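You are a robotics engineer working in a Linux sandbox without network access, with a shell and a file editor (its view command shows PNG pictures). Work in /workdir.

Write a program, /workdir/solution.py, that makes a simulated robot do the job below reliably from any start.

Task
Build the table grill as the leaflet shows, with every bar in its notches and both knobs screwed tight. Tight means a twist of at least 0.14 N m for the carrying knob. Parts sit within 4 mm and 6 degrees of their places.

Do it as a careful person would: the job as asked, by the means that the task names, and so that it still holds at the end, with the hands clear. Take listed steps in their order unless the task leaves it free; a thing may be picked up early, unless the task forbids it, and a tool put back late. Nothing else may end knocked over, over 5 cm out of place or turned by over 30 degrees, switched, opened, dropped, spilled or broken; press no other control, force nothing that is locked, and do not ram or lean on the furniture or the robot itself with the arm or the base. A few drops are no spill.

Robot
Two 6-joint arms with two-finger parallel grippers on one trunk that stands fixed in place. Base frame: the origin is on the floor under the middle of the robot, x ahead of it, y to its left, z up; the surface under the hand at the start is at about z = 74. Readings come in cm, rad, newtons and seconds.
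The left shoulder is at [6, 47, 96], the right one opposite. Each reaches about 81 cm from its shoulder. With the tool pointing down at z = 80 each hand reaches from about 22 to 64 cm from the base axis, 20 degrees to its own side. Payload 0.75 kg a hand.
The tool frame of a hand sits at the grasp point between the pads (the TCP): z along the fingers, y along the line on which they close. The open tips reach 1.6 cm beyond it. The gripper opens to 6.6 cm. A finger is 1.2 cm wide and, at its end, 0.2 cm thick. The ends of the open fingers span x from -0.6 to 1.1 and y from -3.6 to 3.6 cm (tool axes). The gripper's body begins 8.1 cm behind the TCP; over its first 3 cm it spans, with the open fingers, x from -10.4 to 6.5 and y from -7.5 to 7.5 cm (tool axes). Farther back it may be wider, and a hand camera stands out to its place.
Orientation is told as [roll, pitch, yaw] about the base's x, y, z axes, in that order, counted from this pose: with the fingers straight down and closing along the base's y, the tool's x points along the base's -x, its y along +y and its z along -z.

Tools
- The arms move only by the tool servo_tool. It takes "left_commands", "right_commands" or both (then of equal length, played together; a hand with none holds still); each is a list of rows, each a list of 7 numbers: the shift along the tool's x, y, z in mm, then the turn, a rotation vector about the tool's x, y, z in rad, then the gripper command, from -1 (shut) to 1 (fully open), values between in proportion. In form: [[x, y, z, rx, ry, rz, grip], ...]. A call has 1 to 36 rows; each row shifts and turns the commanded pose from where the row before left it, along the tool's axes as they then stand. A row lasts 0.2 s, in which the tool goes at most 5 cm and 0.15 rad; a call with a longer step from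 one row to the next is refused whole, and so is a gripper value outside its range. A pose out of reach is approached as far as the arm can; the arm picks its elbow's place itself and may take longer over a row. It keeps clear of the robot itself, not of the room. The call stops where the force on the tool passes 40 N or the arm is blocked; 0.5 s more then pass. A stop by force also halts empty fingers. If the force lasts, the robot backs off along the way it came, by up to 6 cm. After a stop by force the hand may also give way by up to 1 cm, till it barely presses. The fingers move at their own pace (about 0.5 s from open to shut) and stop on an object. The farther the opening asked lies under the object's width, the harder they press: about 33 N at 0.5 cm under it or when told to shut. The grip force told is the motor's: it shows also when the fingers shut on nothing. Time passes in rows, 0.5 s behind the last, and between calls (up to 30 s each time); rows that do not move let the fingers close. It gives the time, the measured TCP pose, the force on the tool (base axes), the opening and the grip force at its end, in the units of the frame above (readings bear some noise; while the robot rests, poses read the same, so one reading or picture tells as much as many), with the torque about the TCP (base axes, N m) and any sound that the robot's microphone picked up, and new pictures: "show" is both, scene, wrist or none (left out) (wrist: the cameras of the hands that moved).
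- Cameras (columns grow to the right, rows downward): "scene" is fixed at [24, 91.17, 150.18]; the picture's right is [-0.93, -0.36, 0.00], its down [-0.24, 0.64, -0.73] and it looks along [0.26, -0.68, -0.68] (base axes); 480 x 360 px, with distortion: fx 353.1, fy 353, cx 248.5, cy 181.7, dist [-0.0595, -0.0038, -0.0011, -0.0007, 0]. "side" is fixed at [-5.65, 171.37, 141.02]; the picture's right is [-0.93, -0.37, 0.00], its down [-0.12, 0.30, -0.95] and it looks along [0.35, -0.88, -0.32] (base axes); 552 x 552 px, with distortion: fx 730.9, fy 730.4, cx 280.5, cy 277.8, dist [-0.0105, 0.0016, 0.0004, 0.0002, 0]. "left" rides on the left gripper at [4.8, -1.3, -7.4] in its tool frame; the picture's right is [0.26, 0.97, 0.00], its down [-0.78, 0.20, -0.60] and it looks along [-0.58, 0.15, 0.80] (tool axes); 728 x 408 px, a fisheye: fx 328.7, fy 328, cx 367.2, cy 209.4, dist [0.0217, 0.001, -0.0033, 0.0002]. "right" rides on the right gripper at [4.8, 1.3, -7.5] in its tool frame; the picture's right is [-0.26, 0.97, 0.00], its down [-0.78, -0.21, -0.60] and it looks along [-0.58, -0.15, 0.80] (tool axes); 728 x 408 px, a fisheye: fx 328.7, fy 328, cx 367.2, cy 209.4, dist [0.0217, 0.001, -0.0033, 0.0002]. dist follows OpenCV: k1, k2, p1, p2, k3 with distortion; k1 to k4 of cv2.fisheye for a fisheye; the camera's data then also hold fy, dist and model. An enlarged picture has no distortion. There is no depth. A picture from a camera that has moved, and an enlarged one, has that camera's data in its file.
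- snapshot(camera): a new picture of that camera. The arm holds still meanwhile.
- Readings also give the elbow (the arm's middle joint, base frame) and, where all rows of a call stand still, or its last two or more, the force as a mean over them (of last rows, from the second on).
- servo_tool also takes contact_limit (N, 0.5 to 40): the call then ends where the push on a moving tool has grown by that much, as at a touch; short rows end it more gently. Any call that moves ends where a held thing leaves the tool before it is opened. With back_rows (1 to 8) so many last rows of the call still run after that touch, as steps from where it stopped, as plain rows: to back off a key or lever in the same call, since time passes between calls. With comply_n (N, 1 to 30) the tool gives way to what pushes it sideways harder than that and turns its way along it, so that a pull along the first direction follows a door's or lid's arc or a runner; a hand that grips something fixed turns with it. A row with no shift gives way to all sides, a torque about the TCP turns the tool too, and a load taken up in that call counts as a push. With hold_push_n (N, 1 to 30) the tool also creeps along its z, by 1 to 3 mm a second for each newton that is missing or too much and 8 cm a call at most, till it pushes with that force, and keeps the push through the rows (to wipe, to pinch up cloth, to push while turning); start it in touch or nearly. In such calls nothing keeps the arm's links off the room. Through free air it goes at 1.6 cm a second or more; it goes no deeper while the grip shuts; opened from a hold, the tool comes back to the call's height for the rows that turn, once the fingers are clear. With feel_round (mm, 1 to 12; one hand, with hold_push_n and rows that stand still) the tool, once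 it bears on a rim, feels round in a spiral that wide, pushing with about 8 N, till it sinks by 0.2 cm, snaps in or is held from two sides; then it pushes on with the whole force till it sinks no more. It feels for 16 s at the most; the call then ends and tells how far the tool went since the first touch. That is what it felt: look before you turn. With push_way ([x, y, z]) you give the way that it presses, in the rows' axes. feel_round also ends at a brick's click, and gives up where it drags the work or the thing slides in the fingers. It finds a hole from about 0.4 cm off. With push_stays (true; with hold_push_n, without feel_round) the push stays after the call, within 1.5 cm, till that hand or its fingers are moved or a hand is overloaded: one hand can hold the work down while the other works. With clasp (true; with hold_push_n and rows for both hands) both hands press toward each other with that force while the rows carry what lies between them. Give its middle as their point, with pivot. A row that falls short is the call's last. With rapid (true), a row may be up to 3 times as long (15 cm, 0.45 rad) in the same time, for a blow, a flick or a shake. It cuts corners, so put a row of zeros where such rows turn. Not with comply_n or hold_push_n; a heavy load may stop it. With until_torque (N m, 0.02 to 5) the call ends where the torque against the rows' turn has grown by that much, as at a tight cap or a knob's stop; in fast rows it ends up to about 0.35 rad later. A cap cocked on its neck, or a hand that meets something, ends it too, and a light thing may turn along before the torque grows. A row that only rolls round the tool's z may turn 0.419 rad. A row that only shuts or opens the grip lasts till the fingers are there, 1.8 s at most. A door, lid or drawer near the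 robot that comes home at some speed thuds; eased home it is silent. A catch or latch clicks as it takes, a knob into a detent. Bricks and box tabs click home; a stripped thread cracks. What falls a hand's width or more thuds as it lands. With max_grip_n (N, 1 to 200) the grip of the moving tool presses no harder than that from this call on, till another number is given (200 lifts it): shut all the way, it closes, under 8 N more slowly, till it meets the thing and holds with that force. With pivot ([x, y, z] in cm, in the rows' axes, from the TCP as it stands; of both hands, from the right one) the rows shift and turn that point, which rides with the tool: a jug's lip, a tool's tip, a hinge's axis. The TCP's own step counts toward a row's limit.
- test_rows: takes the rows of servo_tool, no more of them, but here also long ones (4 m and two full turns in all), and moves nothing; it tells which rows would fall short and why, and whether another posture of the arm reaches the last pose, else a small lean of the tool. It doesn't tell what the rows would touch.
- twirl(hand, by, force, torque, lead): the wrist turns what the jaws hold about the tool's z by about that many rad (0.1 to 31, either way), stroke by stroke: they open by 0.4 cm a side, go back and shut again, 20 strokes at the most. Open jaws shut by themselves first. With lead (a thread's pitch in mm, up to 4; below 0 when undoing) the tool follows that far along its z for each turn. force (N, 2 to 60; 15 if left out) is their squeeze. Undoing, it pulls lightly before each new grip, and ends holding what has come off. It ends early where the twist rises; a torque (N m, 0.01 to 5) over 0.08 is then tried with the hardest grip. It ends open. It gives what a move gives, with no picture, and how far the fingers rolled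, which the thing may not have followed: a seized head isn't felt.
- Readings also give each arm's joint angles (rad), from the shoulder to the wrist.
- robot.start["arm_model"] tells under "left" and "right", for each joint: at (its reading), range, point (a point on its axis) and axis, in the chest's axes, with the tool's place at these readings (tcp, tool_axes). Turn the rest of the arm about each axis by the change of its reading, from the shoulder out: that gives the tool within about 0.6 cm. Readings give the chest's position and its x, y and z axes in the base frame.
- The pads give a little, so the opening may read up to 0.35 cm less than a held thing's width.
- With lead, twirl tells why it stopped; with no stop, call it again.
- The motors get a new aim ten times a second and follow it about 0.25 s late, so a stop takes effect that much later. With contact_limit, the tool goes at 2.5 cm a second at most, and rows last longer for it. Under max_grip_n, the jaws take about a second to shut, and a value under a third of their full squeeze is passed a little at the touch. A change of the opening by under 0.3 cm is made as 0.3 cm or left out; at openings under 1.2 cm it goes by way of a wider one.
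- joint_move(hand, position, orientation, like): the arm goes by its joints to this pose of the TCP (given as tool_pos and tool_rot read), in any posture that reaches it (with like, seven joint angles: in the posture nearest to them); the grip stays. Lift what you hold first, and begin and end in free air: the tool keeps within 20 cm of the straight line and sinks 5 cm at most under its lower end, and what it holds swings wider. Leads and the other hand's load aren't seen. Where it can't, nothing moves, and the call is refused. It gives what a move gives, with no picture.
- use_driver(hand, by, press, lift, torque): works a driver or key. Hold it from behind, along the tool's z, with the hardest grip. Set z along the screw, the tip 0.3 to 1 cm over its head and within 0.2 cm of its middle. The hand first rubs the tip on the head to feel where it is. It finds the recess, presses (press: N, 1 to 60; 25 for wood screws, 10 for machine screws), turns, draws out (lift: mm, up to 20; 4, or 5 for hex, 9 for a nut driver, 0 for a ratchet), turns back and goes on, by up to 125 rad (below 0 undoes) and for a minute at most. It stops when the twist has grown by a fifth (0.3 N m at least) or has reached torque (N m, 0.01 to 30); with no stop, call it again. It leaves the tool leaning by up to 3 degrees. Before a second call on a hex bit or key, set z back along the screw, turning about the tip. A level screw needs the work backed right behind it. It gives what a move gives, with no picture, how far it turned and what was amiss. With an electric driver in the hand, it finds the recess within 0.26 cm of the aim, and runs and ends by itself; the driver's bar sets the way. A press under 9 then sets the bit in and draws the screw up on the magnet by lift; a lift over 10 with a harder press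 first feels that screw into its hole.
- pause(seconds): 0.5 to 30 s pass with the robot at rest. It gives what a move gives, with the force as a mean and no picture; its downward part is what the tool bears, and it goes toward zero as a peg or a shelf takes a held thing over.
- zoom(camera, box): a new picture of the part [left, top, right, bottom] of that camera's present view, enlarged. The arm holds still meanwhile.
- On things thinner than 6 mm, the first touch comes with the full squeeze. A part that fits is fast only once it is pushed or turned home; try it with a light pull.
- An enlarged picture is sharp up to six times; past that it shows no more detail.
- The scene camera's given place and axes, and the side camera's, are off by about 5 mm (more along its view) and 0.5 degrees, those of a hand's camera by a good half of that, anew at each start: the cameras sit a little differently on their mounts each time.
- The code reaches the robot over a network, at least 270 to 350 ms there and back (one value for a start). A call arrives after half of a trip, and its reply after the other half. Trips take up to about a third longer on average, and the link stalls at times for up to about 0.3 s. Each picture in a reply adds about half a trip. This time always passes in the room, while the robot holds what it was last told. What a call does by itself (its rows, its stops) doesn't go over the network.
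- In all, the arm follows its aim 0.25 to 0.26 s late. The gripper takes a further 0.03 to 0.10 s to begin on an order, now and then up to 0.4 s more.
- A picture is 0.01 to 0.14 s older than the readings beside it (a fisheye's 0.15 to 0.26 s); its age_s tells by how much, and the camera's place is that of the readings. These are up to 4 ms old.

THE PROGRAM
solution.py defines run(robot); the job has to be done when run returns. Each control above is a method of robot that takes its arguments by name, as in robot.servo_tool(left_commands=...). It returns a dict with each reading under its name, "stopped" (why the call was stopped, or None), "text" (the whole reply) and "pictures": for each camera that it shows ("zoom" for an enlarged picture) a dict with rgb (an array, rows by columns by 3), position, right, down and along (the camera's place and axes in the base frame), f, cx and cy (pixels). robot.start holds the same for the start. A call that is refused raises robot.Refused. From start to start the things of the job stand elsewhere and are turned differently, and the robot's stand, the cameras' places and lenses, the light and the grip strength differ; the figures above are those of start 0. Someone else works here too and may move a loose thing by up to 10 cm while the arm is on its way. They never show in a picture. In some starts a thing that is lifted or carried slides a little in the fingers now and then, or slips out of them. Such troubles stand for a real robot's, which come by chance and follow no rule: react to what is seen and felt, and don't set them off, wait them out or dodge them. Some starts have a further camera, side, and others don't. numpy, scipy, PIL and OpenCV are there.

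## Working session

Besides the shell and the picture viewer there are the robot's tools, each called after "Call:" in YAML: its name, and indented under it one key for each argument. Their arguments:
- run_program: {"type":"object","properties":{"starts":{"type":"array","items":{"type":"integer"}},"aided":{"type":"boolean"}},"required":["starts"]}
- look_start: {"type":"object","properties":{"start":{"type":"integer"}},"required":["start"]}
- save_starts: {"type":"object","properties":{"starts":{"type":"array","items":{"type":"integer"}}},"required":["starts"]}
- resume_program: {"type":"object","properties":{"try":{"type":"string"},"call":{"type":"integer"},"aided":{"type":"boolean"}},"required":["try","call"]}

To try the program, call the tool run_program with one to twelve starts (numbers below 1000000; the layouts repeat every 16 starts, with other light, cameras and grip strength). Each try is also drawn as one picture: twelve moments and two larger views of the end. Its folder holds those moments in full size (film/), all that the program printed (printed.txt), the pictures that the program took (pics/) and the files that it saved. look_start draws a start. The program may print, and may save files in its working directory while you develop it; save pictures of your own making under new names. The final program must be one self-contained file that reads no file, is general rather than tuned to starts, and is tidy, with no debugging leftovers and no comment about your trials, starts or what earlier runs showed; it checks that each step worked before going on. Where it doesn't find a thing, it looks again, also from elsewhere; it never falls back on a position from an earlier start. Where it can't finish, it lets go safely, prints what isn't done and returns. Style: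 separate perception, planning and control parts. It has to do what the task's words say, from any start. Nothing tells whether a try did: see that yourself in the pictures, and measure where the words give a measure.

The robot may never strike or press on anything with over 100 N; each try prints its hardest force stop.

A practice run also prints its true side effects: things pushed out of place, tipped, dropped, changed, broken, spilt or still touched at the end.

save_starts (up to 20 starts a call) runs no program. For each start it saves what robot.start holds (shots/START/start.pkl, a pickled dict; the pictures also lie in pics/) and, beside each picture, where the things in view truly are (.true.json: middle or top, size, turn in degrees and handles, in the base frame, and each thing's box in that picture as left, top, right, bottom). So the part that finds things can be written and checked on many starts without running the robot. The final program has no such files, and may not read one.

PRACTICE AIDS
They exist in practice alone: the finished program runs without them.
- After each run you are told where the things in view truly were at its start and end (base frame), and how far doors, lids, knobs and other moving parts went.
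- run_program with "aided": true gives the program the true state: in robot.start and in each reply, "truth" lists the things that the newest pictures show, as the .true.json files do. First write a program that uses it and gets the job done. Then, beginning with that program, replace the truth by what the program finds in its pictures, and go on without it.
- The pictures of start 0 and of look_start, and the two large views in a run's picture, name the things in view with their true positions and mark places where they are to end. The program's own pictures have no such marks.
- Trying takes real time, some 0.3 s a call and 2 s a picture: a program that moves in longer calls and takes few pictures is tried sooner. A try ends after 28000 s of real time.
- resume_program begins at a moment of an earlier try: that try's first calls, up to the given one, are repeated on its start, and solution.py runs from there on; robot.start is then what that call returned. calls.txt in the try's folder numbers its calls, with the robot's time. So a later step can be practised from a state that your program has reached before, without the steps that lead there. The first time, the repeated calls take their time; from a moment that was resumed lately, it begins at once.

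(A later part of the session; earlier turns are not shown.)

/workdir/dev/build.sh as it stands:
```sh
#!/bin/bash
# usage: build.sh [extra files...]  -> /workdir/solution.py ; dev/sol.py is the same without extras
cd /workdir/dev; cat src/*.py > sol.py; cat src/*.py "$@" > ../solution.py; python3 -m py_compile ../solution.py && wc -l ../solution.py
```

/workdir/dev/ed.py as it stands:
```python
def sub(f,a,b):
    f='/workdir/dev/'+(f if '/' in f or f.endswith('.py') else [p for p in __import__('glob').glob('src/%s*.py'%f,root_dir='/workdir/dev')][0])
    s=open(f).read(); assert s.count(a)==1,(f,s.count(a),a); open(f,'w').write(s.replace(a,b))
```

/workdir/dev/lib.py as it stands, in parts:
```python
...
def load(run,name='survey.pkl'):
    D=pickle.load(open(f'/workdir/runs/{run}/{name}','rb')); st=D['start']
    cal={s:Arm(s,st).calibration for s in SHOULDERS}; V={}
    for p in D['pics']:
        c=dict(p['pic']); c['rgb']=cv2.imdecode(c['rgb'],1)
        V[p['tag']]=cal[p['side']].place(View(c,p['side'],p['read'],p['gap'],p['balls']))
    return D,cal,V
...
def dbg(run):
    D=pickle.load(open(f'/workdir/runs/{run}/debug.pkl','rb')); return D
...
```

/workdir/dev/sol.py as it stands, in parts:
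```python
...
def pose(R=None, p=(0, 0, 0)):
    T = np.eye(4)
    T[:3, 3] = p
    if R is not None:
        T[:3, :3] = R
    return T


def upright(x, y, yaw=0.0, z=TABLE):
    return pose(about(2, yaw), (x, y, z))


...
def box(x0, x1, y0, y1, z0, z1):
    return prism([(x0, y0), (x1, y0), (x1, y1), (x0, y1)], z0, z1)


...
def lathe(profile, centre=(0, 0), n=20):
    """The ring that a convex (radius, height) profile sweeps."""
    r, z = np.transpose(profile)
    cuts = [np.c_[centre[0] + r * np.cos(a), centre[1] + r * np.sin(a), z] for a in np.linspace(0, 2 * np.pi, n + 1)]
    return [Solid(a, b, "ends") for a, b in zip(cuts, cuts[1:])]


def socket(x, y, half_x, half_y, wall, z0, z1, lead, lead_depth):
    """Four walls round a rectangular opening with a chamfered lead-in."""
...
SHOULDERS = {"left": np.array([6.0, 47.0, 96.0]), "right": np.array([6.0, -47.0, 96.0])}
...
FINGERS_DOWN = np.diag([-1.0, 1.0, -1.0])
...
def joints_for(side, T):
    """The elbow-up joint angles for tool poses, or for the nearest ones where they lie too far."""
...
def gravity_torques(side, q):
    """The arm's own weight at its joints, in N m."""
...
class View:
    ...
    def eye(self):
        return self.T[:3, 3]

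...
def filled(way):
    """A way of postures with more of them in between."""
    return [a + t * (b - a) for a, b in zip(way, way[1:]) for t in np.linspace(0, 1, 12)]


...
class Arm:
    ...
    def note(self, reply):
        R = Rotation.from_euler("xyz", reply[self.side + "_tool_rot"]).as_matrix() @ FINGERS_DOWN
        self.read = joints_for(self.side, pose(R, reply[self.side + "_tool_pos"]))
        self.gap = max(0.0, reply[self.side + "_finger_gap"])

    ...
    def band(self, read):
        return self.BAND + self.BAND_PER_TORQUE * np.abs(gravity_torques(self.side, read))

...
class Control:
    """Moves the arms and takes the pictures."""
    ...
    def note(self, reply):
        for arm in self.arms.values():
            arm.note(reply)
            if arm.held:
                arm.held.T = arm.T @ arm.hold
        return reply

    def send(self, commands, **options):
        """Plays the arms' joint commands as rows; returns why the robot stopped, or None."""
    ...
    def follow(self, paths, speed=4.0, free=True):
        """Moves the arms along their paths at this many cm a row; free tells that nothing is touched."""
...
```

View /workdir/v.png

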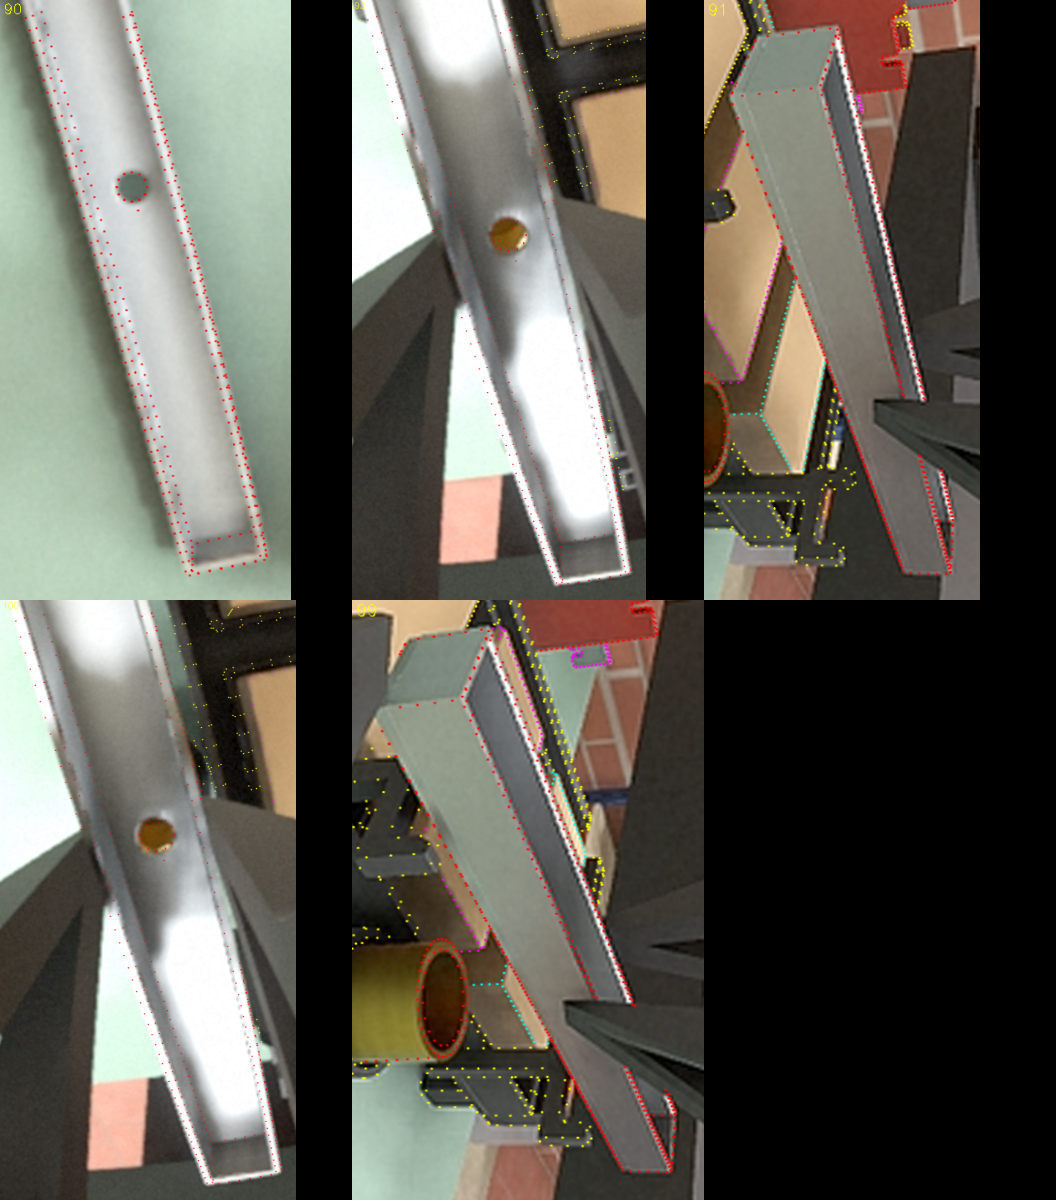

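```bash
cd /workdir/dev; python3 - <<'E'
from ed import sub
sub('20','''    return [box(-10, 10, -1.1, 1.1, 0.3, 0.45)] + socket(0, 0, 9.85, 0.95, 0.15, 0.45, 1.7, 0.001, 0.01)''','''    floor = [box(*sides, 0, 0.12) for s in (-1, 1) for sides in ((s * 0.6, s * 10, -1.1, 1.1), (-1, 1, s * 0.6, s * 1.1))]
    drain = lathe([(0.4, 0), (0.9, 0), (0.9, 0.12), (0.4, 0.12)], n=12)
    return floor + drain + socket(0, 0, 9.85, 0.95, 0.15, 0.12, 1.7, 0.001, 0.01)''')
sub('20','upright(0, -8.5, 0, 6.9)','upright(0, -8.5, 0, 7.2)')
E
./build.sh debug.py; python3 - <<'E'
from lib import *
np.set_printoptions(precision=1,suppress=True,linewidth=220,sign=' ')
D=dbg('015_start26'); f=lambda a:' '.join('%5.1f'%x for x in a)
print('call | wanted move (mrad) | left over | command-read | bias')
for m in D['moves']:
    if 189<=m['call']<=216 or 240<=m['call']<=260:
        if m['side']=='left':
            goal=m['goal']-(m['q']-m['read'])
            print(m['call'],'|',f(1000*np.clip(goal-m['before'],-.099,.099)),'|',f(1000*(m['read']-goal)),'|',f(1000*(m['u']-m['read'])),'|',f(1000*m['bias'][:5]))
print(m['read'],gravity_torques('left',D['moves'][-30]['read']))
E
```

```text
2068 ../solution.py
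call | wanted move (mrad) | left over | command-read | bias
189 |   0.0 -59.9  -1.2   6.7  59.9 -13.9 |   1.3  13.3  -3.8   4.3  -2.8   0.1 |   1.4 -34.8   0.4   7.8   5.3  -7.6 |   1.1   3.4   3.0  10.1  -0.0
190 | -99.0  99.0 -99.0  20.4 -99.0 -99.0 |   0.9   4.2  -0.1  17.8   9.3  -9.1 |  -1.6   3.1   9.5 -12.0 -10.4   4.8 |   1.1  -3.8   5.1   7.8   1.5
194 |   5.1  21.5 -17.4 -41.4  -5.8  22.1 |   2.2   7.0  -4.4   3.3   0.5  -1.6 |   0.2  -1.9   0.9  -7.3  -6.7   2.3 |   0.6  -6.1   5.2  -2.0  -3.6
195 |  -2.2   4.3   7.6  -5.6 -14.5   5.3 |  -1.4  -1.0   1.2   7.0   1.4  -6.8 |  -1.0   2.2  10.8 -12.8  -7.9   8.4 |  -0.6  -9.9   7.6  -3.8  -3.9
196 |   1.4   1.0  -1.2  -7.0  -1.4   6.8 |   1.2   1.9  -1.9   2.8   2.2  -0.8 |   0.8  -0.2   0.2 -12.5  -9.5   6.1 |   0.2  -9.4   6.9  -7.7  -4.7
197 |  -1.2  -1.9   1.9  -2.8  -2.2   0.8 |   1.0   2.0   8.9  -1.4  -4.2  -0.5 |  -2.7 -44.3   3.4  -9.8  -4.2   6.2 |   0.2  -9.4   8.0  -9.2  -5.9
198 |  -1.0  -2.0  -8.9   1.4   4.2   0.5 |   1.6   2.4  -1.5  -3.8   2.9   6.8 |  -3.8 -45.9  -4.1  -2.7  -3.9  -0.8 |  -0.4 -10.5   3.1  -8.5  -3.6
199 |  -1.6  -2.4   1.5   3.8  -2.9  -6.8 |   0.5   1.2   0.8   4.9  -1.7   2.3 |  -3.6 -46.0   7.4  -9.3  -6.0  -3.3 |  -1.3 -11.8   3.9  -6.4  -5.2
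202 |  -0.2  -3.2   3.9  -8.4  -2.4   0.1 |   0.1   4.9  -4.7  -0.5   5.9  -2.9 |  -3.5 -50.3  13.0 -10.6 -12.7  -0.4 |  -1.6 -12.5   3.9  -9.1  -4.2
203 |  -0.1  -4.9   4.7   0.5  -5.9   2.9 |  -0.6   3.4   0.3  -0.2   3.3  -3.2 |  -2.9 -51.5  10.6 -10.9 -13.3   4.1 |  -1.7 -15.2   6.5  -8.8  -7.4
204 |   0.6  -3.4  -0.3   0.2  -3.3   3.2 |  -0.5   0.4   5.0   0.3  -4.4  -1.1 |  -3.0 -50.4   5.8 -11.4  -7.4   3.8 |  -1.7 -17.0   6.4  -8.9  -9.2
205 |   0.5  -0.4  -5.0  -0.3   4.4   1.1 |  -0.6  -0.6   4.5  -4.5  -3.1  -0.2 |  -2.8 -49.6  -9.4  -6.7  -1.1   3.6 |  -1.7 -17.3   3.7  -9.2  -6.8
206 |   0.6   0.6  -4.5   4.5   3.1   0.2 |  -1.0   0.8  -9.7  -2.0   6.0   2.5 |  -2.4 -51.0   2.3  -2.7  -8.5   0.9 |  -1.7 -17.3   1.2  -6.7  -5.1
209 |   0.4  -0.4   8.9   6.1  -5.3  -4.7 |  -0.4  -1.0   4.5  -2.3  -3.2   5.8 |  -2.4 -49.7   6.4  -1.3  -7.8  -5.5 |  -1.7 -17.7   6.6  -5.6  -8.4
210 |   0.4   1.0  -4.5   2.3   3.2  -5.8 |  -3.7  -0.2   5.3   6.8  -6.5  -8.7 |   0.9  -6.4  -9.9  -9.1   2.4   5.8 |  -1.7 -17.7   4.1  -4.3  -6.7
211 |   3.7   0.2  -5.3  -6.8   6.5   8.7 |  -3.3  -0.2   5.4   6.6  -6.4  -8.2 |   5.9  -6.4 -12.8 -16.7   5.9  13.3 |   0.8 -17.6   1.1  -8.1  -3.1
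212 |   3.3   0.2  -5.4  -6.6   6.4   8.2 |   1.5  -0.6  -5.1  -3.5   4.6   0.4 |   2.9  -5.8  -5.3 -10.2  -1.6   9.2 |   2.6 -17.6  -1.8 -11.7   0.4
213 |  -1.5   0.6   5.1   3.5  -4.6  -0.4 |   1.3   0.6  -7.6  -0.4   7.1   2.7 |  -1.3  -6.7  12.9  -7.4 -11.8   6.9 |   1.8 -17.2   1.0  -9.8  -2.1
216 |   0.3  25.0   7.7 -11.0 -30.9   8.4 |  -1.3 -10.4   1.6   1.4   1.6  -1.1 |  -0.3   4.3   7.9 -12.9 -10.3  10.5 |   1.1 -17.2   5.2  -9.6  -6.0
240 |   4.7  -0.5  22.6 -20.3 -40.0  22.0 |  -0.1  -0.5   2.5   2.9   1.7  -2.2 |   2.6  -6.5  14.9  -9.1  -9.8   3.7 |   0.7 -12.8  13.0  -4.2  -5.6
241 |   0.1  11.0   1.2  -5.0 -15.6   5.8 |   0.9  -2.8   6.7   0.6  -5.2   1.3 |   1.6   1.3   9.3  -8.4  -3.9   1.4 |   0.8 -12.8  11.6  -5.8  -6.5
242 |  -0.9   2.8  -6.7  -0.6   5.2  -1.3 |   0.5   3.9  -5.8  -3.7   5.9   1.5 |  -1.5  -3.8   5.0  -4.4  -6.9  -2.7 |   0.8 -11.3   7.9  -6.1  -3.6
243 |  -0.5  -3.9   5.8   3.7  -5.9  -1.5 |  -0.0   3.1  -0.4   3.9   4.0   0.2 |  -1.3 -50.3  15.9  -6.0 -13.5  -2.2 |   0.5 -13.4  11.1  -4.1  -6.9
244 |   0.0  -3.1   0.4  -3.9  -4.0  -0.2 |  -0.2  -1.8  17.5   0.3 -13.9  -0.4 |  -1.1 -47.1  -1.8  -8.5   2.2  -1.7 |   0.5 -15.1  11.3  -6.2  -9.1
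245 |   0.2   1.8 -17.5  -0.3  13.9   0.4 |  -3.0   0.7  -8.5   0.2   0.2  -5.9 |   1.7  -3.5   1.4  -8.6   0.9   3.9 |   0.5 -14.2   1.7  -6.4  -1.5
248 |   1.5  -3.5  14.8   5.5  -7.2   2.8 |   0.1   3.4   6.0  -3.5  -1.2   2.8 |   2.2 -51.3   4.8  -1.0  -3.0   1.6 |   0.5 -14.2   6.4  -6.5  -1.6
249 |  -0.1  -3.4  -6.0   3.5   1.2  -2.8 |   0.4   2.4  -0.5  -0.1   6.0   3.7 |   1.9 -52.2  -5.2  -2.4  -4.4  -4.1 |   0.5 -16.0   3.1  -4.6  -0.9
250 |  -0.4  -2.4   0.5   0.1  -6.0  -3.7 |  -0.1   3.1  -6.7   2.1   2.1   1.1 |   2.4 -54.2   1.0  -4.6  -9.0  -3.5 |   0.5 -17.3   3.4  -4.5  -4.2
251 |   0.1  -3.1   6.7  -2.1  -2.1  -1.1 |   2.0   0.7   2.6  -5.1  -3.6  -0.1 |   0.3 -53.4   8.7  -1.4  -4.4  -2.9 |   0.6 -19.0   6.9  -4.5  -5.4
252 |  -2.0  -0.7  -2.6   5.1   3.6   0.1 |   2.0  -0.2  -4.3   0.8   3.8  -0.1 |  -3.3 -52.9   1.0  -0.5  -4.6  -3.0 |   0.6 -19.4   5.5  -1.7  -3.4
255 |  -1.3   1.5   1.6  -3.3  -1.0   2.8 |   0.7  -3.4   3.9  -3.5  -3.9   0.2 |  -3.0  -4.6   8.3  -0.7  -4.2   0.0 |  -0.6 -19.4   7.8  -2.2  -5.5
256 |  -0.7   3.4  -3.9   3.5   3.9  -0.2 |   1.0  -2.5  -2.6  -3.7   4.7   6.2 |  -3.7  -3.6  -0.5   5.5  -5.4  -6.1 |  -0.9 -17.5   5.7  -0.2  -3.4
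257 |  -1.0   2.5   2.6   3.7  -4.7  -6.2 |  -0.8  -2.0   9.7   6.3  -3.6   0.8 |  -2.4  -2.8   1.8  -2.4  -4.9  -7.3 |  -1.5 -16.1   7.1   1.8  -5.9
258 |   0.8   2.0  -9.7  -6.3   3.6  -0.8 |  -1.3  -2.5   5.5   0.5  -5.2  -5.5 |   1.6  -1.2 -12.5  -4.1   3.9  -1.4 |  -1.5 -15.0   1.8  -1.6  -4.0
259 |   1.3   2.5  -5.5  -0.5   5.2   5.5 |  -0.9  -2.4   5.3   0.4  -5.0  -5.1 |   1.9   0.0 -15.4  -4.3   6.6   4.4 |  -0.8 -13.7  -1.3  -1.9  -1.1
[ 1.   0.7  1.2 -0.1  1.1 -2.1] [ 0.   8.4  3.5  0.1  0.1 -0. ]
```

```bash
cd /workdir/dev; cat > t_fric.py <<'E'

import pickle
def run(robot):
    C = Control(robot); arms = C.arms; rng = np.random.default_rng(1); out = []
    P = [((50, 18, 100), (36, -18, 98)), ((34, 40, 99), (56, -30, 100)), ((58, 38, 100), (45, -14, 100))]
    for k, pair in enumerate(P):
        goal = {s: joints_for(s, pose(FINGERS_DOWN, p)) for s, p in zip(arms, pair)}
        C.follow({s: filled([arms[s].q, goal[s]]) for s in arms})
        for mode in ('step10', 'step25', 'ramp25', 'ramp50', 'gauss', 'gauss2'):
            way = {s: rng.choice([-1., 1.], 6) for s in arms}
            for trial in range(7):
                cmds, info = {}, {}
                for s, a in arms.items():
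                    eps = rng.uniform(-.005, .005, 6); g = goal[s] + eps; band = a.band(g); rest = g + a.SAG_PER_TORQUE * gravity_torques(s, g); w = way[s]
                    end = rest + w * band
                    if mode.startswith('step'):
                        back = rest - w * (band + int(mode[4:]) / 1000); rows = [back, back, end, end]
                    elif mode.startswith('ramp'):
                        D = int(mode[4:]) / 1000; back = rest - w * (band + D); rows = [back, back] + [end - w * D * t for t in (.7, .35, .1, 0, 0)]
                    elif mode == 'gauss':
                        rows = [rest + w * (-1) ** i * (band + .004) * f for i, f in enumerate((2, 1.8, 1.6, 1.4, 1.2, 1.1, 1, .9, .8, .7, .5))] + [rest]
                    else:
                        rows = [rest + w * (-1) ** (i // 2) * (band + .002) * f for i, f in enumerate(np.repeat((1.7, 1.45, 1.25, 1.1, 1, .9, .8, .6), 2))] + [rest]
                    cmds[s] = rows; info[s] = dict(side=s, k=k, mode=mode, g=g, w=w, u=rows[-1], before=a.read.copy())
                C.send(cmds)
                for s, a in arms.items(): info[s]['read'] = a.read.copy()
                if trial == 6:
                    C.note(robot.pause(seconds=3))
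                    for s, a in arms.items(): info[s]['later'] = a.read.copy()
                    C.send({s: [a.command + np.array([0, d, 0, 0, 0, 0]) for d in (0.045 * (way[s][1] < 0) + x for x in (.01, .02, .03, .03))] for s, a in arms.items()})
                    for s, a in arms.items(): info[s]['arc'] = a.read.copy()
                out += info.values()
    pickle.dump(out, open('fric.pkl', 'wb'))
E
./build.sh t_fric.py
```

```text
2006 ../solution.py
```

Call:
run_program:
  starts: [26]

```text
start 26: the program ran to its end; ended at 455 s after 165 calls; force stops 0; side effects: none; picture: runs/016_start26/film.png
truly, at the start (base frame, cm): grill firebox middle [47.5, -2.8, 78.1], turned -177.0 degrees; fire brick middle [34.9, 27.8, 75.3], turned -87.0 degrees; fire brick middle [30.9, 19.9, 75.3], turned -93.0 degrees; fire brick middle [33.5, 12.0, 75.3], turned -90.0 degrees; end frame middle [39.3, -25.4, 80.4], turned 2.0 degrees; notched bearer middle [39.6, -34.0, 76.2], turned 2.0 degrees; end frame middle [39.5, -29.7, 80.4], turned 2.0 degrees; notched bearer middle [39.8, -38.0, 76.2], turned 2.0 degrees; grill bar middle [52.6, 40.8, 75.0], turned -116.0 degrees; grill bar middle [57.8, 30.8, 75.0], turned -89.0 degrees; grill bar middle [51.0, 24.1, 75.0], turned 84.0 degrees; grill bar middle [41.5, 43.4, 75.0], turned -12.0 degrees; grill bar middle [50.5, 18.2, 75.0], turned -90.0 degrees; grill bar middle [51.3, 10.5, 75.0], turned 88.0 degrees; grease cup middle [30.1, -8.0, 75.6], turned -102.0 degrees; grease gutter middle [43.6, -53.3, 74.8], turned 38.0 degrees
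truly, at the end (base frame, cm): grill firebox middle [47.5, -2.8, 78.1], turned -177.0 degrees; fire brick middle [34.9, 27.8, 75.3], turned -87.0 degrees; fire brick middle [30.9, 19.9, 75.3], turned -93.0 degrees; fire brick middle [33.5, 12.0, 75.3], turned -90.0 degrees; end frame middle [39.3, -25.4, 80.4], turned 2.0 degrees; notched bearer middle [39.6, -34.0, 76.2], turned 2.0 degrees; end frame middle [39.5, -29.7, 80.4], turned 2.0 degrees; notched bearer middle [39.8, -38.0, 76.2], turned 2.0 degrees; grill bar middle [52.6, 40.8, 75.0], turned -116.0 degrees; grill bar middle [57.8, 30.8, 75.0], turned -89.0 degrees; grill bar middle [51.0, 24.1, 75.0], turned 84.0 degrees; grill bar middle [41.5, 43.4, 75.0], turned -12.0 degrees; grill bar middle [50.5, 18.2, 75.0], turned -90.0 degrees; grill bar middle [51.3, 10.5, 75.0], turned 88.0 degrees; grease cup middle [30.1, -8.0, 75.6], turned -102.0 degrees; grease gutter middle [43.6, -53.3, 74.8], turned 38.0 degrees
```

```bash
cd /workdir/dev; export OMP_NUM_THREADS=1; python3 - <<'E'
from lib import *
O=pickle.load(open('../runs/016_start26/fric.pkl','rb')); f=lambda a:' '.join('%5.1f'%x for x in a)
print('mode side k | mean lead*w | sd of lead | torques')
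for mode in ('step10','step25','ramp25','ramp50','gauss','gauss2'):
    sds=[]
    for k in range(3):
        for s in SHOULDERS:
            R=[o for o in O if (o['mode'],o['k'],o['side'])==(mode,k,s)]
            L=1000*np.array([o['u']-o['read'] for o in R[1:]]); sds.append(L.std(0,ddof=1))
            E=1000*np.array([o['read']-o['g'] for o in R[1:]])
            o=R[-1]
            print(mode,s[0],k,''.join('+' if w>0 else '-' for w in o['w']),'|',f(L.mean(0)),'| sd',f(sds[-1]),'| later',f(1000*(o['later']-o['read'])),'| arc',f(1000*(o['arc']-o['later'])),'|',f(gravity_torques(s,o['g'])[1:3]))
    print('   rms sd',f(np.sqrt(np.mean(np.square(sds),0))))
E
```

```text
mode side k | mean lead*w | sd of lead | torques
step10 l 0 -+++-- |  -3.7  10.1   2.0   9.4  -1.6  -6.4 | sd   2.0   3.8   6.9   2.3   3.9   3.0 | later   0.4   1.9  -3.3  -1.1   3.1  -0.7 | arc  -0.9  26.6   3.1   0.2  -4.4  -0.5 |   8.3   3.6
step10 r 0 ++--+- |   3.3  10.5  -9.5  -2.0   5.6  -2.6 | sd   2.0   3.4   4.8   2.0   3.4   3.4 | later   0.2   0.2  -0.3  -0.0   0.1   0.2 | arc   0.7  22.1   0.9  -0.4  -0.4   0.8 |   6.1   3.6
step10 l 1 ++++-+ |  -6.0  17.0  -3.0  16.0   3.0  -8.1 | sd   3.7   1.7   1.7   1.5   1.7   5.5 | later  -0.4   0.2   1.5  -0.0  -1.7  -0.4 | arc   4.1  30.3   1.3   1.4  -0.2   0.8 |   3.5   3.5
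step10 r 1 -+++++ |  -0.3   9.3   0.3  -7.4   6.0   0.6 | sd   1.3   6.8  14.2   1.5   8.9   2.0 | later   0.0   0.0   0.0   0.0   0.0   0.0 | arc   0.5  28.5   8.3   0.4   1.1   3.3 |   8.3   3.6
step10 l 2 -+-+-+ |  -5.2  11.2 -21.7  14.6   4.0   3.9 | sd   1.2   4.0   7.7   1.1   4.4   2.1 | later   0.0   0.3   1.1   0.4  -3.3   5.1 | arc  -0.1  27.1  -3.8   0.8  -3.8   0.1 |   8.3   3.6
step10 r 2 ++-+++ |   0.4  11.3 -13.2   3.1   8.5  -3.1 | sd   1.3   4.3   7.4   2.7   4.1   2.6 | later   0.1   0.3  -0.5  -0.0   0.2   0.1 | arc  -0.2  38.9 -13.5   3.2   7.4  -2.2 |   8.0   3.7
   rms sd   2.1   4.3   8.1   1.9   4.9   3.3
step25 l 0 -++-+- |  -3.1  10.2   3.2   5.0   1.7  -5.1 | sd   0.8   8.9  17.5   0.9  10.3   2.1 | later  -1.1   3.0   1.5   0.6   1.9  -1.0 | arc   0.3  35.1  -9.3  -0.7   6.0   0.7 |   8.3   3.6
step25 r 0 +-+-+- |   3.2 -24.7   8.5  -1.8   2.7  -3.5 | sd   1.3   2.4   4.7   1.1   3.6   3.1 | later   0.2  -0.2   0.3  -0.0  -0.1   0.2 | arc  -0.3  41.1   2.4  -0.8   0.3  -4.5 |   6.1   3.6
step25 l 1 --++-+ | -10.9 -14.9  -3.7  16.0   4.2  -8.0 | sd   2.3   1.5   1.9   2.8   1.8   3.4 | later   0.0   0.0   0.0   0.0   0.0   0.0 | arc  -1.5  44.0   1.6   2.7  -1.7   2.2 |   3.5   3.5
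step25 r 1 +--+++ |   4.2 -27.7 -20.1  -6.2   8.5  -0.6 | sd   2.0   3.4   7.5   2.3   4.9   3.9 | later   0.0   0.0   0.0   0.0   0.0   0.0 | arc  -0.1  36.7  -2.2   3.0   1.5  -1.9 |   8.3   3.6
step25 l 2 +++-+- |  -2.8  -1.3  13.2   9.0  -0.3  -6.6 | sd   1.4   4.7   9.3   1.6   5.9   1.9 | later   0.6   0.6   0.3  -2.3   0.7   0.3 | arc   0.2  28.9   9.0  -2.4  -4.9   0.1 |   8.3   3.6
step25 r 2 -+-+++ |  -3.2  10.3 -12.0   1.7   5.5   0.8 | sd   1.0   5.2   9.0   1.9   5.3   2.3 | later  -0.1   1.1  -1.8   0.6   1.5  -0.1 | arc   0.8  30.5  -6.0  -1.6   4.4   5.3 |   8.0   3.6
   rms sd   1.6   5.0   9.6   1.9   5.9   2.9
ramp25 l 0 +++-+- |   1.2   6.8  10.6   2.6  -1.1  -4.7 | sd   1.8   4.6   8.1   1.7   3.2   2.4 | later   0.0   0.0   0.0   0.0   0.0   0.0 | arc   0.4  36.0  -3.3  -0.3   9.2  -6.4 |   8.3   3.6
ramp25 r 0 -+--+- |  -4.1  13.1 -10.6  -2.0   6.8  -5.6 | sd   1.1   2.8   4.0   1.7   3.0   1.8 | later   0.0  -0.1  -0.3  -0.0   0.3   0.0 | arc  -1.4  30.3   1.5   0.9  -0.6  -1.7 |   6.1   3.6
ramp25 l 1 +-++++ |  -5.3 -14.3  -4.3  15.2  13.3  -5.3 | sd   2.2   2.1   2.3   1.7   2.8   3.9 | later   0.0   0.0   0.0   0.0   0.0   0.0 | arc   2.7  46.2   1.5   3.8   1.7   9.0 |   3.5   3.5
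ramp25 r 1 --++++ |  -1.3 -29.5  -4.2  -5.8   9.0   0.8 | sd   1.3   1.3   3.2   2.5   3.9   1.7 | later   0.0   0.0   0.0   0.0   0.0   0.0 | arc  -3.8  36.1   8.0   3.2   3.3  -0.7 |   8.3   3.6
ramp25 l 2 -----+ |  -6.5 -38.9  -9.0  10.2   3.9   0.7 | sd   1.5   4.2  10.6   1.6   5.6   3.4 | later  -0.4  -0.4   0.6   0.0  -0.3   1.6 | arc  -0.1  38.2 -13.6  -0.8   4.6  -0.1 |   8.3   3.6
ramp25 r 2 --+++- |  -3.1 -32.5   6.8   2.0   4.1  -3.4 | sd   1.0   2.9   5.3   1.9   5.0   1.2 | later  -0.3  -0.6   1.1   0.0  -0.4  -0.3 | arc  -0.0  37.2   3.0  -1.2   1.6   0.6 |   7.9   3.7
   rms sd   1.6   3.2   6.3   1.9   4.1   2.6
ramp50 l 0 +----- |   0.9 -32.0 -10.8   4.3  -1.4  -3.2 | sd   1.9   2.9   7.9   2.1   4.7   3.9 | later   0.0   0.0   0.0   0.0   0.0   0.0 | arc   0.0  39.0 -13.6   0.1  -0.2   0.2 |   8.3   3.6
ramp50 r 0 -+--+- |  -4.6  11.8  -9.2  -1.9   5.1  -7.1 | sd   1.3   2.8   3.9   1.1   4.0   2.2 | later  -0.3   0.4  -0.9   0.0   0.5  -0.3 | arc  -2.5  24.9   2.1   0.2  -2.2  -7.6 |   6.1   3.6
ramp50 l 1 ++++++ |  -5.5  11.1   0.9  13.6   9.3  -5.7 | sd   2.9   2.3   2.5   2.8   2.6   5.5 | later   0.0   0.0   0.0   0.0   0.0   0.0 | arc   1.0  29.2   2.3  -0.4   4.4   7.2 |   3.5   3.5
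ramp50 r 1 +---+- |   4.9 -29.1 -13.1 -10.2   5.2  -4.3 | sd   0.5   6.4  10.2   2.1   6.1   1.9 | later   0.0   0.1  -0.5   0.0   0.4   0.0 | arc   2.0  45.5 -15.6   0.5   9.0   1.9 |   8.3   3.6
ramp50 l 2 ++-+++ |  -3.1   1.5  -3.4  15.3   1.9   0.2 | sd   1.4   2.6   5.2   2.7   3.9   2.3 | later   0.0   0.0   0.0   0.0   0.0   0.0 | arc  -0.3  23.8  -1.5   1.3  -0.8  -0.1 |   8.3   3.6
ramp50 r 2 +-+++- |   3.3 -37.1  13.4   1.4  -0.0  -5.8 | sd   1.2   3.4   6.1   1.1   5.7   2.8 | later   0.0   0.0   0.0   0.0   0.0   0.0 | arc   0.4  26.1  11.3   3.6  -2.4  -3.6 |   7.9   3.7
   rms sd   1.7   3.7   6.5   2.1   4.7   3.3
gauss l 0 +++--+ |  -1.1 -10.8  -4.6   3.5   0.8   0.3 | sd   1.6   4.1   6.1   0.8   3.7   3.2 | later   0.0   0.1  -0.5  -0.0   0.4  -0.0 | arc  -0.7   3.5   7.0   1.1  -4.9  -0.5 |   8.3   3.6
gauss r 0 -+-+-+ |  -2.4  -5.3  -3.7   0.3   3.9  -3.9 | sd   1.1   1.7   2.7   2.3   1.5   2.5 | later   0.0   0.0   0.0   0.0   0.0   0.0 | arc   0.1   9.8   0.3   0.6   0.5   0.9 |   6.1   3.6
gauss l 1 +--++- |  -7.0  -1.0  -6.6  11.7   6.8  -7.8 | sd   0.9   2.3   1.1   1.7   2.3   1.8 | later   0.0   0.0   0.0   0.0   0.0   0.0 | arc   1.0  61.2  -0.8   1.3   0.7   1.1 |   3.5   3.5
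gauss r 1 ++---- |   1.6 -13.9  -8.9  -8.1   4.6  -1.9 | sd   1.5   3.6   4.9   1.7   5.5   1.8 | later   0.1   0.6  -0.4   0.0  -0.2   0.1 | arc  -1.5   0.8   8.0  -0.0  -8.8  -3.6 |   8.3   3.6
gauss l 2 +--+-- |  -5.4 -13.0  -8.7  12.0   6.0  -0.8 | sd   1.8   4.7   7.6   0.9   5.7   1.6 | later   0.0   0.1  -0.5  -0.0   0.4  -0.0 | arc  -0.3  55.4   2.4   1.9  -2.7   1.3 |   8.3   3.6
gauss r 2 +----+ |   0.4 -13.0   1.7  -1.2   0.5  -2.9 | sd   1.5   3.1   9.3   1.4   4.2   2.6 | later  -0.1  -0.3   0.5   0.0  -0.2  -0.1 | arc  -0.3  58.6   2.8   1.0   1.1  -1.0 |   8.0   3.7
   rms sd   1.4   3.4   6.0   1.6   4.1   2.3
gauss2 l 0 ---+-- |  -2.3  -8.4  -5.7   6.0   2.0   1.5 | sd   0.9   2.5   7.6   2.5   4.0   1.8 | later  -0.3   2.4  -3.0   1.1   2.5  -0.2 | arc  -0.2  55.1   9.0  -0.3  -7.8  -1.5 |   8.3   3.6
gauss2 r 0 -+--+- |  -2.2  -4.3  -4.3  -0.9   4.3  -4.9 | sd   1.4   2.5   2.5   1.8   1.7   2.7 | later  -0.2   0.2  -0.3   0.0   0.1  -0.2 | arc   0.3  18.3   0.9  -0.2   0.6   0.2 |   6.1   3.6
gauss2 l 1 --+++- |  -6.8  -5.4  -8.3  13.5   8.0  -8.5 | sd   2.0   1.9   1.1   1.3   2.3   4.0 | later   0.0   0.0   0.0   0.0   0.0   0.0 | arc   0.4  62.0  -0.5  -0.5   2.3  -0.1 |   3.5   3.5
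gauss2 r 1 -----+ |   0.4  -7.9  -7.2  -7.5   1.6  -2.1 | sd   1.2   7.6  11.9   1.6   5.4   2.9 | later  -0.1   0.6  -1.0  -0.0   0.4  -0.1 | arc  -0.7  60.2   3.1   1.3  -9.9  -3.1 |   8.3   3.6
gauss2 l 2 +-++-- |  -5.3 -16.0  -8.4  13.4   4.9  -3.3 | sd   1.4   2.1   4.4   1.9   3.4   2.7 | later   0.1  -2.6   8.2   0.7  -9.6   0.3 | arc  -0.2  58.3 -11.8   3.2  12.8  -1.7 |   8.3   3.6
gauss2 r 2 -++--- |  -0.5 -14.9   1.7   0.5  -1.4  -4.1 | sd   2.9   3.7   8.5   1.0   4.4   2.2 | later   0.0   0.0  -0.4  -0.0   0.4  -0.0 | arc  -0.1   0.2   0.9   0.9  -3.2  -0.1 |   7.9   3.7
   rms sd   1.7   3.9   7.0   1.8   3.8   2.8
```

```bash
cd /workdir/dev; export OMP_NUM_THREADS=1; ls ../runs/00[2-9]*/*.pkl ../runs/01[0-3]*/*.pkl | grep -v "found\|cal.pkl" | head -40 | tr '\n' ' '; echo; cat a_log.py | head -50; head -30 armfit3.py
```

```text
../runs/003_start0/a0.pkl ../runs/003_start0/a1.pkl ../runs/003_start0/a1z.pkl ../runs/003_start0/a2.pkl ../runs/003_start0/a2z.pkl ../runs/004_start0/a1.pkl ../runs/004_start0/a2.pkl ../runs/004_start0/p0.pkl ../runs/004_start0/p1.pkl ../runs/004_start0/p2.pkl ../runs/004_start0/p3.pkl ../runs/004_start0/p4.pkl ../runs/004_start0/p5.pkl ../runs/004_start0/p6.pkl ../runs/004_start0/q0.pkl ../runs/004_start0/q1.pkl ../runs/004_start0/q2.pkl ../runs/004_start0/q3.pkl ../runs/004_start0/q4.pkl ../runs/004_start0/q5.pkl ../runs/005_start3/L0.pkl ../runs/005_start3/L0a.pkl ../runs/005_start3/L0b.pkl ../runs/005_start3/L0z.pkl ../runs/005_start3/L1.pkl ../runs/005_start3/L1a.pkl ../runs/005_start3/L1b.pkl ../runs/005_start3/L1z.pkl ../runs/005_start3/L2.pkl ../runs/005_start3/L2z.pkl ../runs/005_start3/L3.pkl ../runs/005_start3/L3a.pkl ../runs/005_start3/L3b.pkl ../runs/005_start3/L3z.pkl ../runs/005_start3/L4.pkl ../runs/005_start3/L4z.pkl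 ../runs/005_start3/R0.pkl ../runs/005_start3/R0z.pkl ../runs/005_start3/R1.pkl ../runs/005_start3/R1z.pkl 
import pickle,numpy as np,cv2
from sol import *
np.set_printoptions(precision=1,suppress=True,linewidth=200)
im=np.full((2*360,3*400,3),255,'u1')
for ri,run in enumerate(('010_start3','010_start4')):
    D=pickle.load(open(f'../runs/{run}/survey.pkl','rb'))
    for l in D['log']:
        mv=1000*(l['read']-l['before']); lag=1000*(l['u']-l['read'])
        for j in range(6):
            x=np.sign(mv[j])*np.log10(1+abs(mv[j]))/3.3*190+200+400*(j%3); y=180-lag[j]*(4.5 if j==1 else 9)+360*(j//3)
            cv2.circle(im,(int(x),int(y)),2,[(255,0,0),(0,160,0),(0,0,255),(0,150,200)][2*ri+(l['side']=='left')],-1)
for j in range(6):
    ox,oy=400*(j%3),360*(j//3)
    cv2.rectangle(im,(ox,oy),(ox+399,oy+359),(0,0,0)); cv2.line(im,(ox,oy+180),(ox+399,oy+180),(150,150,150)); cv2.line(im,(ox+200,oy),(ox+200,oy+359),(150,150,150))
    for v in (-10,10): cv2.line(im,(ox,int(oy+180-v*(4.5 if j==1 else 9))),(ox+399,int(oy+180-v*(4.5 if j==1 else 9))),(220,220,220))
    for v in (-100,-10,10,100): x=int(np.sign(v)*np.log10(1+abs(v))/3.3*190+200+ox); cv2.line(im,(x,oy),(x,oy+359),(220,220,220))
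cv2.imwrite('../v.png',im)
from geo import *
import pickle, base0
from base0 import Rx,Ry,Rz,SG,SH,rpy2R,ik,fk
np.set_printoptions(linewidth=200,suppress=True,precision=2)
D=pickle.load(open('armfit.pkl','rb'))
def frames(h,q):
    s=SG[h]; A=Rz(s*q[0]); B=A@Ry(q[1]); C=A@Ry(q[1]+q[3]); E=C@Rz(s*q[4]); F=E@Ry(q[5]); R=F@Rz(s*q[6])
    p0=SH[h]; p1=p0+B@[6,0,30]; p2=p1+C@[0,0,30]; p3=p2+20*R[:,2]
    ax=[np.array([0,0,1.]),A[:,1],B[:,2],A[:,1],C[:,2],E[:,1],R[:,2]]; pt=[p0,p0,p0,p1,p1,p2,p2]
    masses=[(0.8,p0+B@[1,0,20],1),(.32,p1+C@[0,0,10],3),(.4,p1+C@[0,0,25],4),(.12,p2+4*R[:,2],5),(.7,p2+R@[0.5,0,9.],6)]
    tau=np.array([sum(np.cross(p-pt[j],[0,0,-9.81*m])@ax[j] for m,p,k in masses if k>=j) for j in range(7)])/100
    return ax,pt,tau,pose(R,p3)
def model(h,r,x):
    ax,pt,tau,_=r['fr']; q=r['q']
    e=x[:7]+x[13:20]*tau+x[20:27]*np.tanh(tau/.03)+x[27:34]*q+x[34:41]*r['dir']
    M=np.eye(4)
    for j in range(7):
        R=rot(ax[j]*e[j]); M=M@pose(R,pt[j]-R@pt[j])
    M=pose(p=SH[h])@twist(x[41:47])@pose(p=-SH[h])@M
    return M@r['camT']@twist(x[7:13])
N=47
sig0=np.r_[[.03,.03,1e-6,.03,.03,.03,.03],[.3]*3,[.006]*3,[.02]*7,[.01]*7,[.02]*7,[.01]*7,[.3]*3,[.01]*3]
G=dict(flex=slice(13,20),back=slice(20,27),gain=slice(27,34),dir=slice(34,41),base=slice(41,47))
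for st,res in D.items():
    prev={}
    for r in res:
        h=r['cam']; q=ik(h,np.array(r['pos']),rpy2R(r['rot'])); r['q']=q; r['fr']=frames(h,q)
        r['dir']=np.sign(q-prev.get(h,q)); prev[h]=q
    def f(z):
        Tf=res[0]['Tf']@twist([z[0],z[1],0,0,0,z[2]]); o=[]
```

```bash
cd /workdir/dev; cat > t_fric.py <<'E'

import pickle
def run(robot):
    C = Control(robot); arms = C.arms; rng = np.random.default_rng(1); out = []
    note = C.note
    def noting(r):
        out.append(dict(tag=tag, reply={k: v for k, v in r.items() if k != 'pictures'}, u={s: cmd[s][-1] for s in arms})); return note(r)
    goal = {s: joints_for(s, pose(FINGERS_DOWN, p)) for s, p in zip(arms, ((50, 18, 100), (36, -18, 98)))}
    C.follow({s: filled([arms[s].q, goal[s]]) for s in arms}); C.note = noting
    def send(c):
        global cmd
        cmd = c; C.send(c)
    tag = 'still'
    for i in range(4): send({s: [a.command] for s, a in arms.items()})
    for j in (0, 1, 2, 3, 4, 5):
        tag = 'j%d' % j; e = np.eye(6)[j] * (0.004 if j == 1 else 0.002)
        for sign in [1] * 14 + [-1] * 14: send({s: [a.command + sign * e] for s, a in arms.items()})
    pickle.dump(out, open('fric.pkl', 'wb'))
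E
./build.sh t_fric.py
```

```text
1991 ../solution.py
```

Call:
run_program:
  starts: [26]

```text
start 26: the program ran to its end; ended at 187 s after 173 calls; force stops 0; side effects: none; picture: runs/017_start26/film.png
truly, at the start (base frame, cm): grill firebox middle [47.5, -2.8, 78.1], turned -177.0 degrees; fire brick middle [34.9, 27.8, 75.3], turned -87.0 degrees; fire brick middle [30.9, 19.9, 75.3], turned -93.0 degrees; fire brick middle [33.5, 12.0, 75.3], turned -90.0 degrees; end frame middle [39.3, -25.4, 80.4], turned 2.0 degrees; notched bearer middle [39.6, -34.0, 76.2], turned 2.0 degrees; end frame middle [39.5, -29.7, 80.4], turned 2.0 degrees; notched bearer middle [39.8, -38.0, 76.2], turned 2.0 degrees; grill bar middle [52.6, 40.8, 75.0], turned -116.0 degrees; grill bar middle [57.8, 30.8, 75.0], turned -89.0 degrees; grill bar middle [51.0, 24.1, 75.0], turned 84.0 degrees; grill bar middle [41.5, 43.4, 75.0], turned -12.0 degrees; grill bar middle [50.5, 18.2, 75.0], turned -90.0 degrees; grill bar middle [51.3, 10.5, 75.0], turned 88.0 degrees; grease cup middle [30.1, -8.0, 75.6], turned -102.0 degrees; grease gutter middle [43.6, -53.3, 74.8], turned 38.0 degrees
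truly, at the end (base frame, cm): grill firebox middle [47.5, -2.8, 78.1], turned -177.0 degrees; fire brick middle [34.9, 27.8, 75.3], turned -87.0 degrees; fire brick middle [30.9, 19.9, 75.3], turned -93.0 degrees; fire brick middle [33.5, 12.0, 75.3], turned -90.0 degrees; end frame middle [39.3, -25.4, 80.4], turned 2.0 degrees; notched bearer middle [39.6, -34.0, 76.2], turned 2.0 degrees; end frame middle [39.5, -29.7, 80.4], turned 2.0 degrees; notched bearer middle [39.8, -38.0, 76.2], turned 2.0 degrees; grill bar middle [52.6, 40.8, 75.0], turned -116.0 degrees; grill bar middle [57.8, 30.8, 75.0], turned -89.0 degrees; grill bar middle [51.0, 24.1, 75.0], turned 84.0 degrees; grill bar middle [41.5, 43.4, 75.0], turned -12.0 degrees; grill bar middle [50.5, 18.2, 75.0], turned -90.0 degrees; grill bar middle [51.3, 10.5, 75.0], turned 88.0 degrees; grease cup middle [30.1, -8.0, 75.6], turned -102.0 degrees; grease gutter middle [43.6, -53.3, 74.8], turned 38.0 degrees
```

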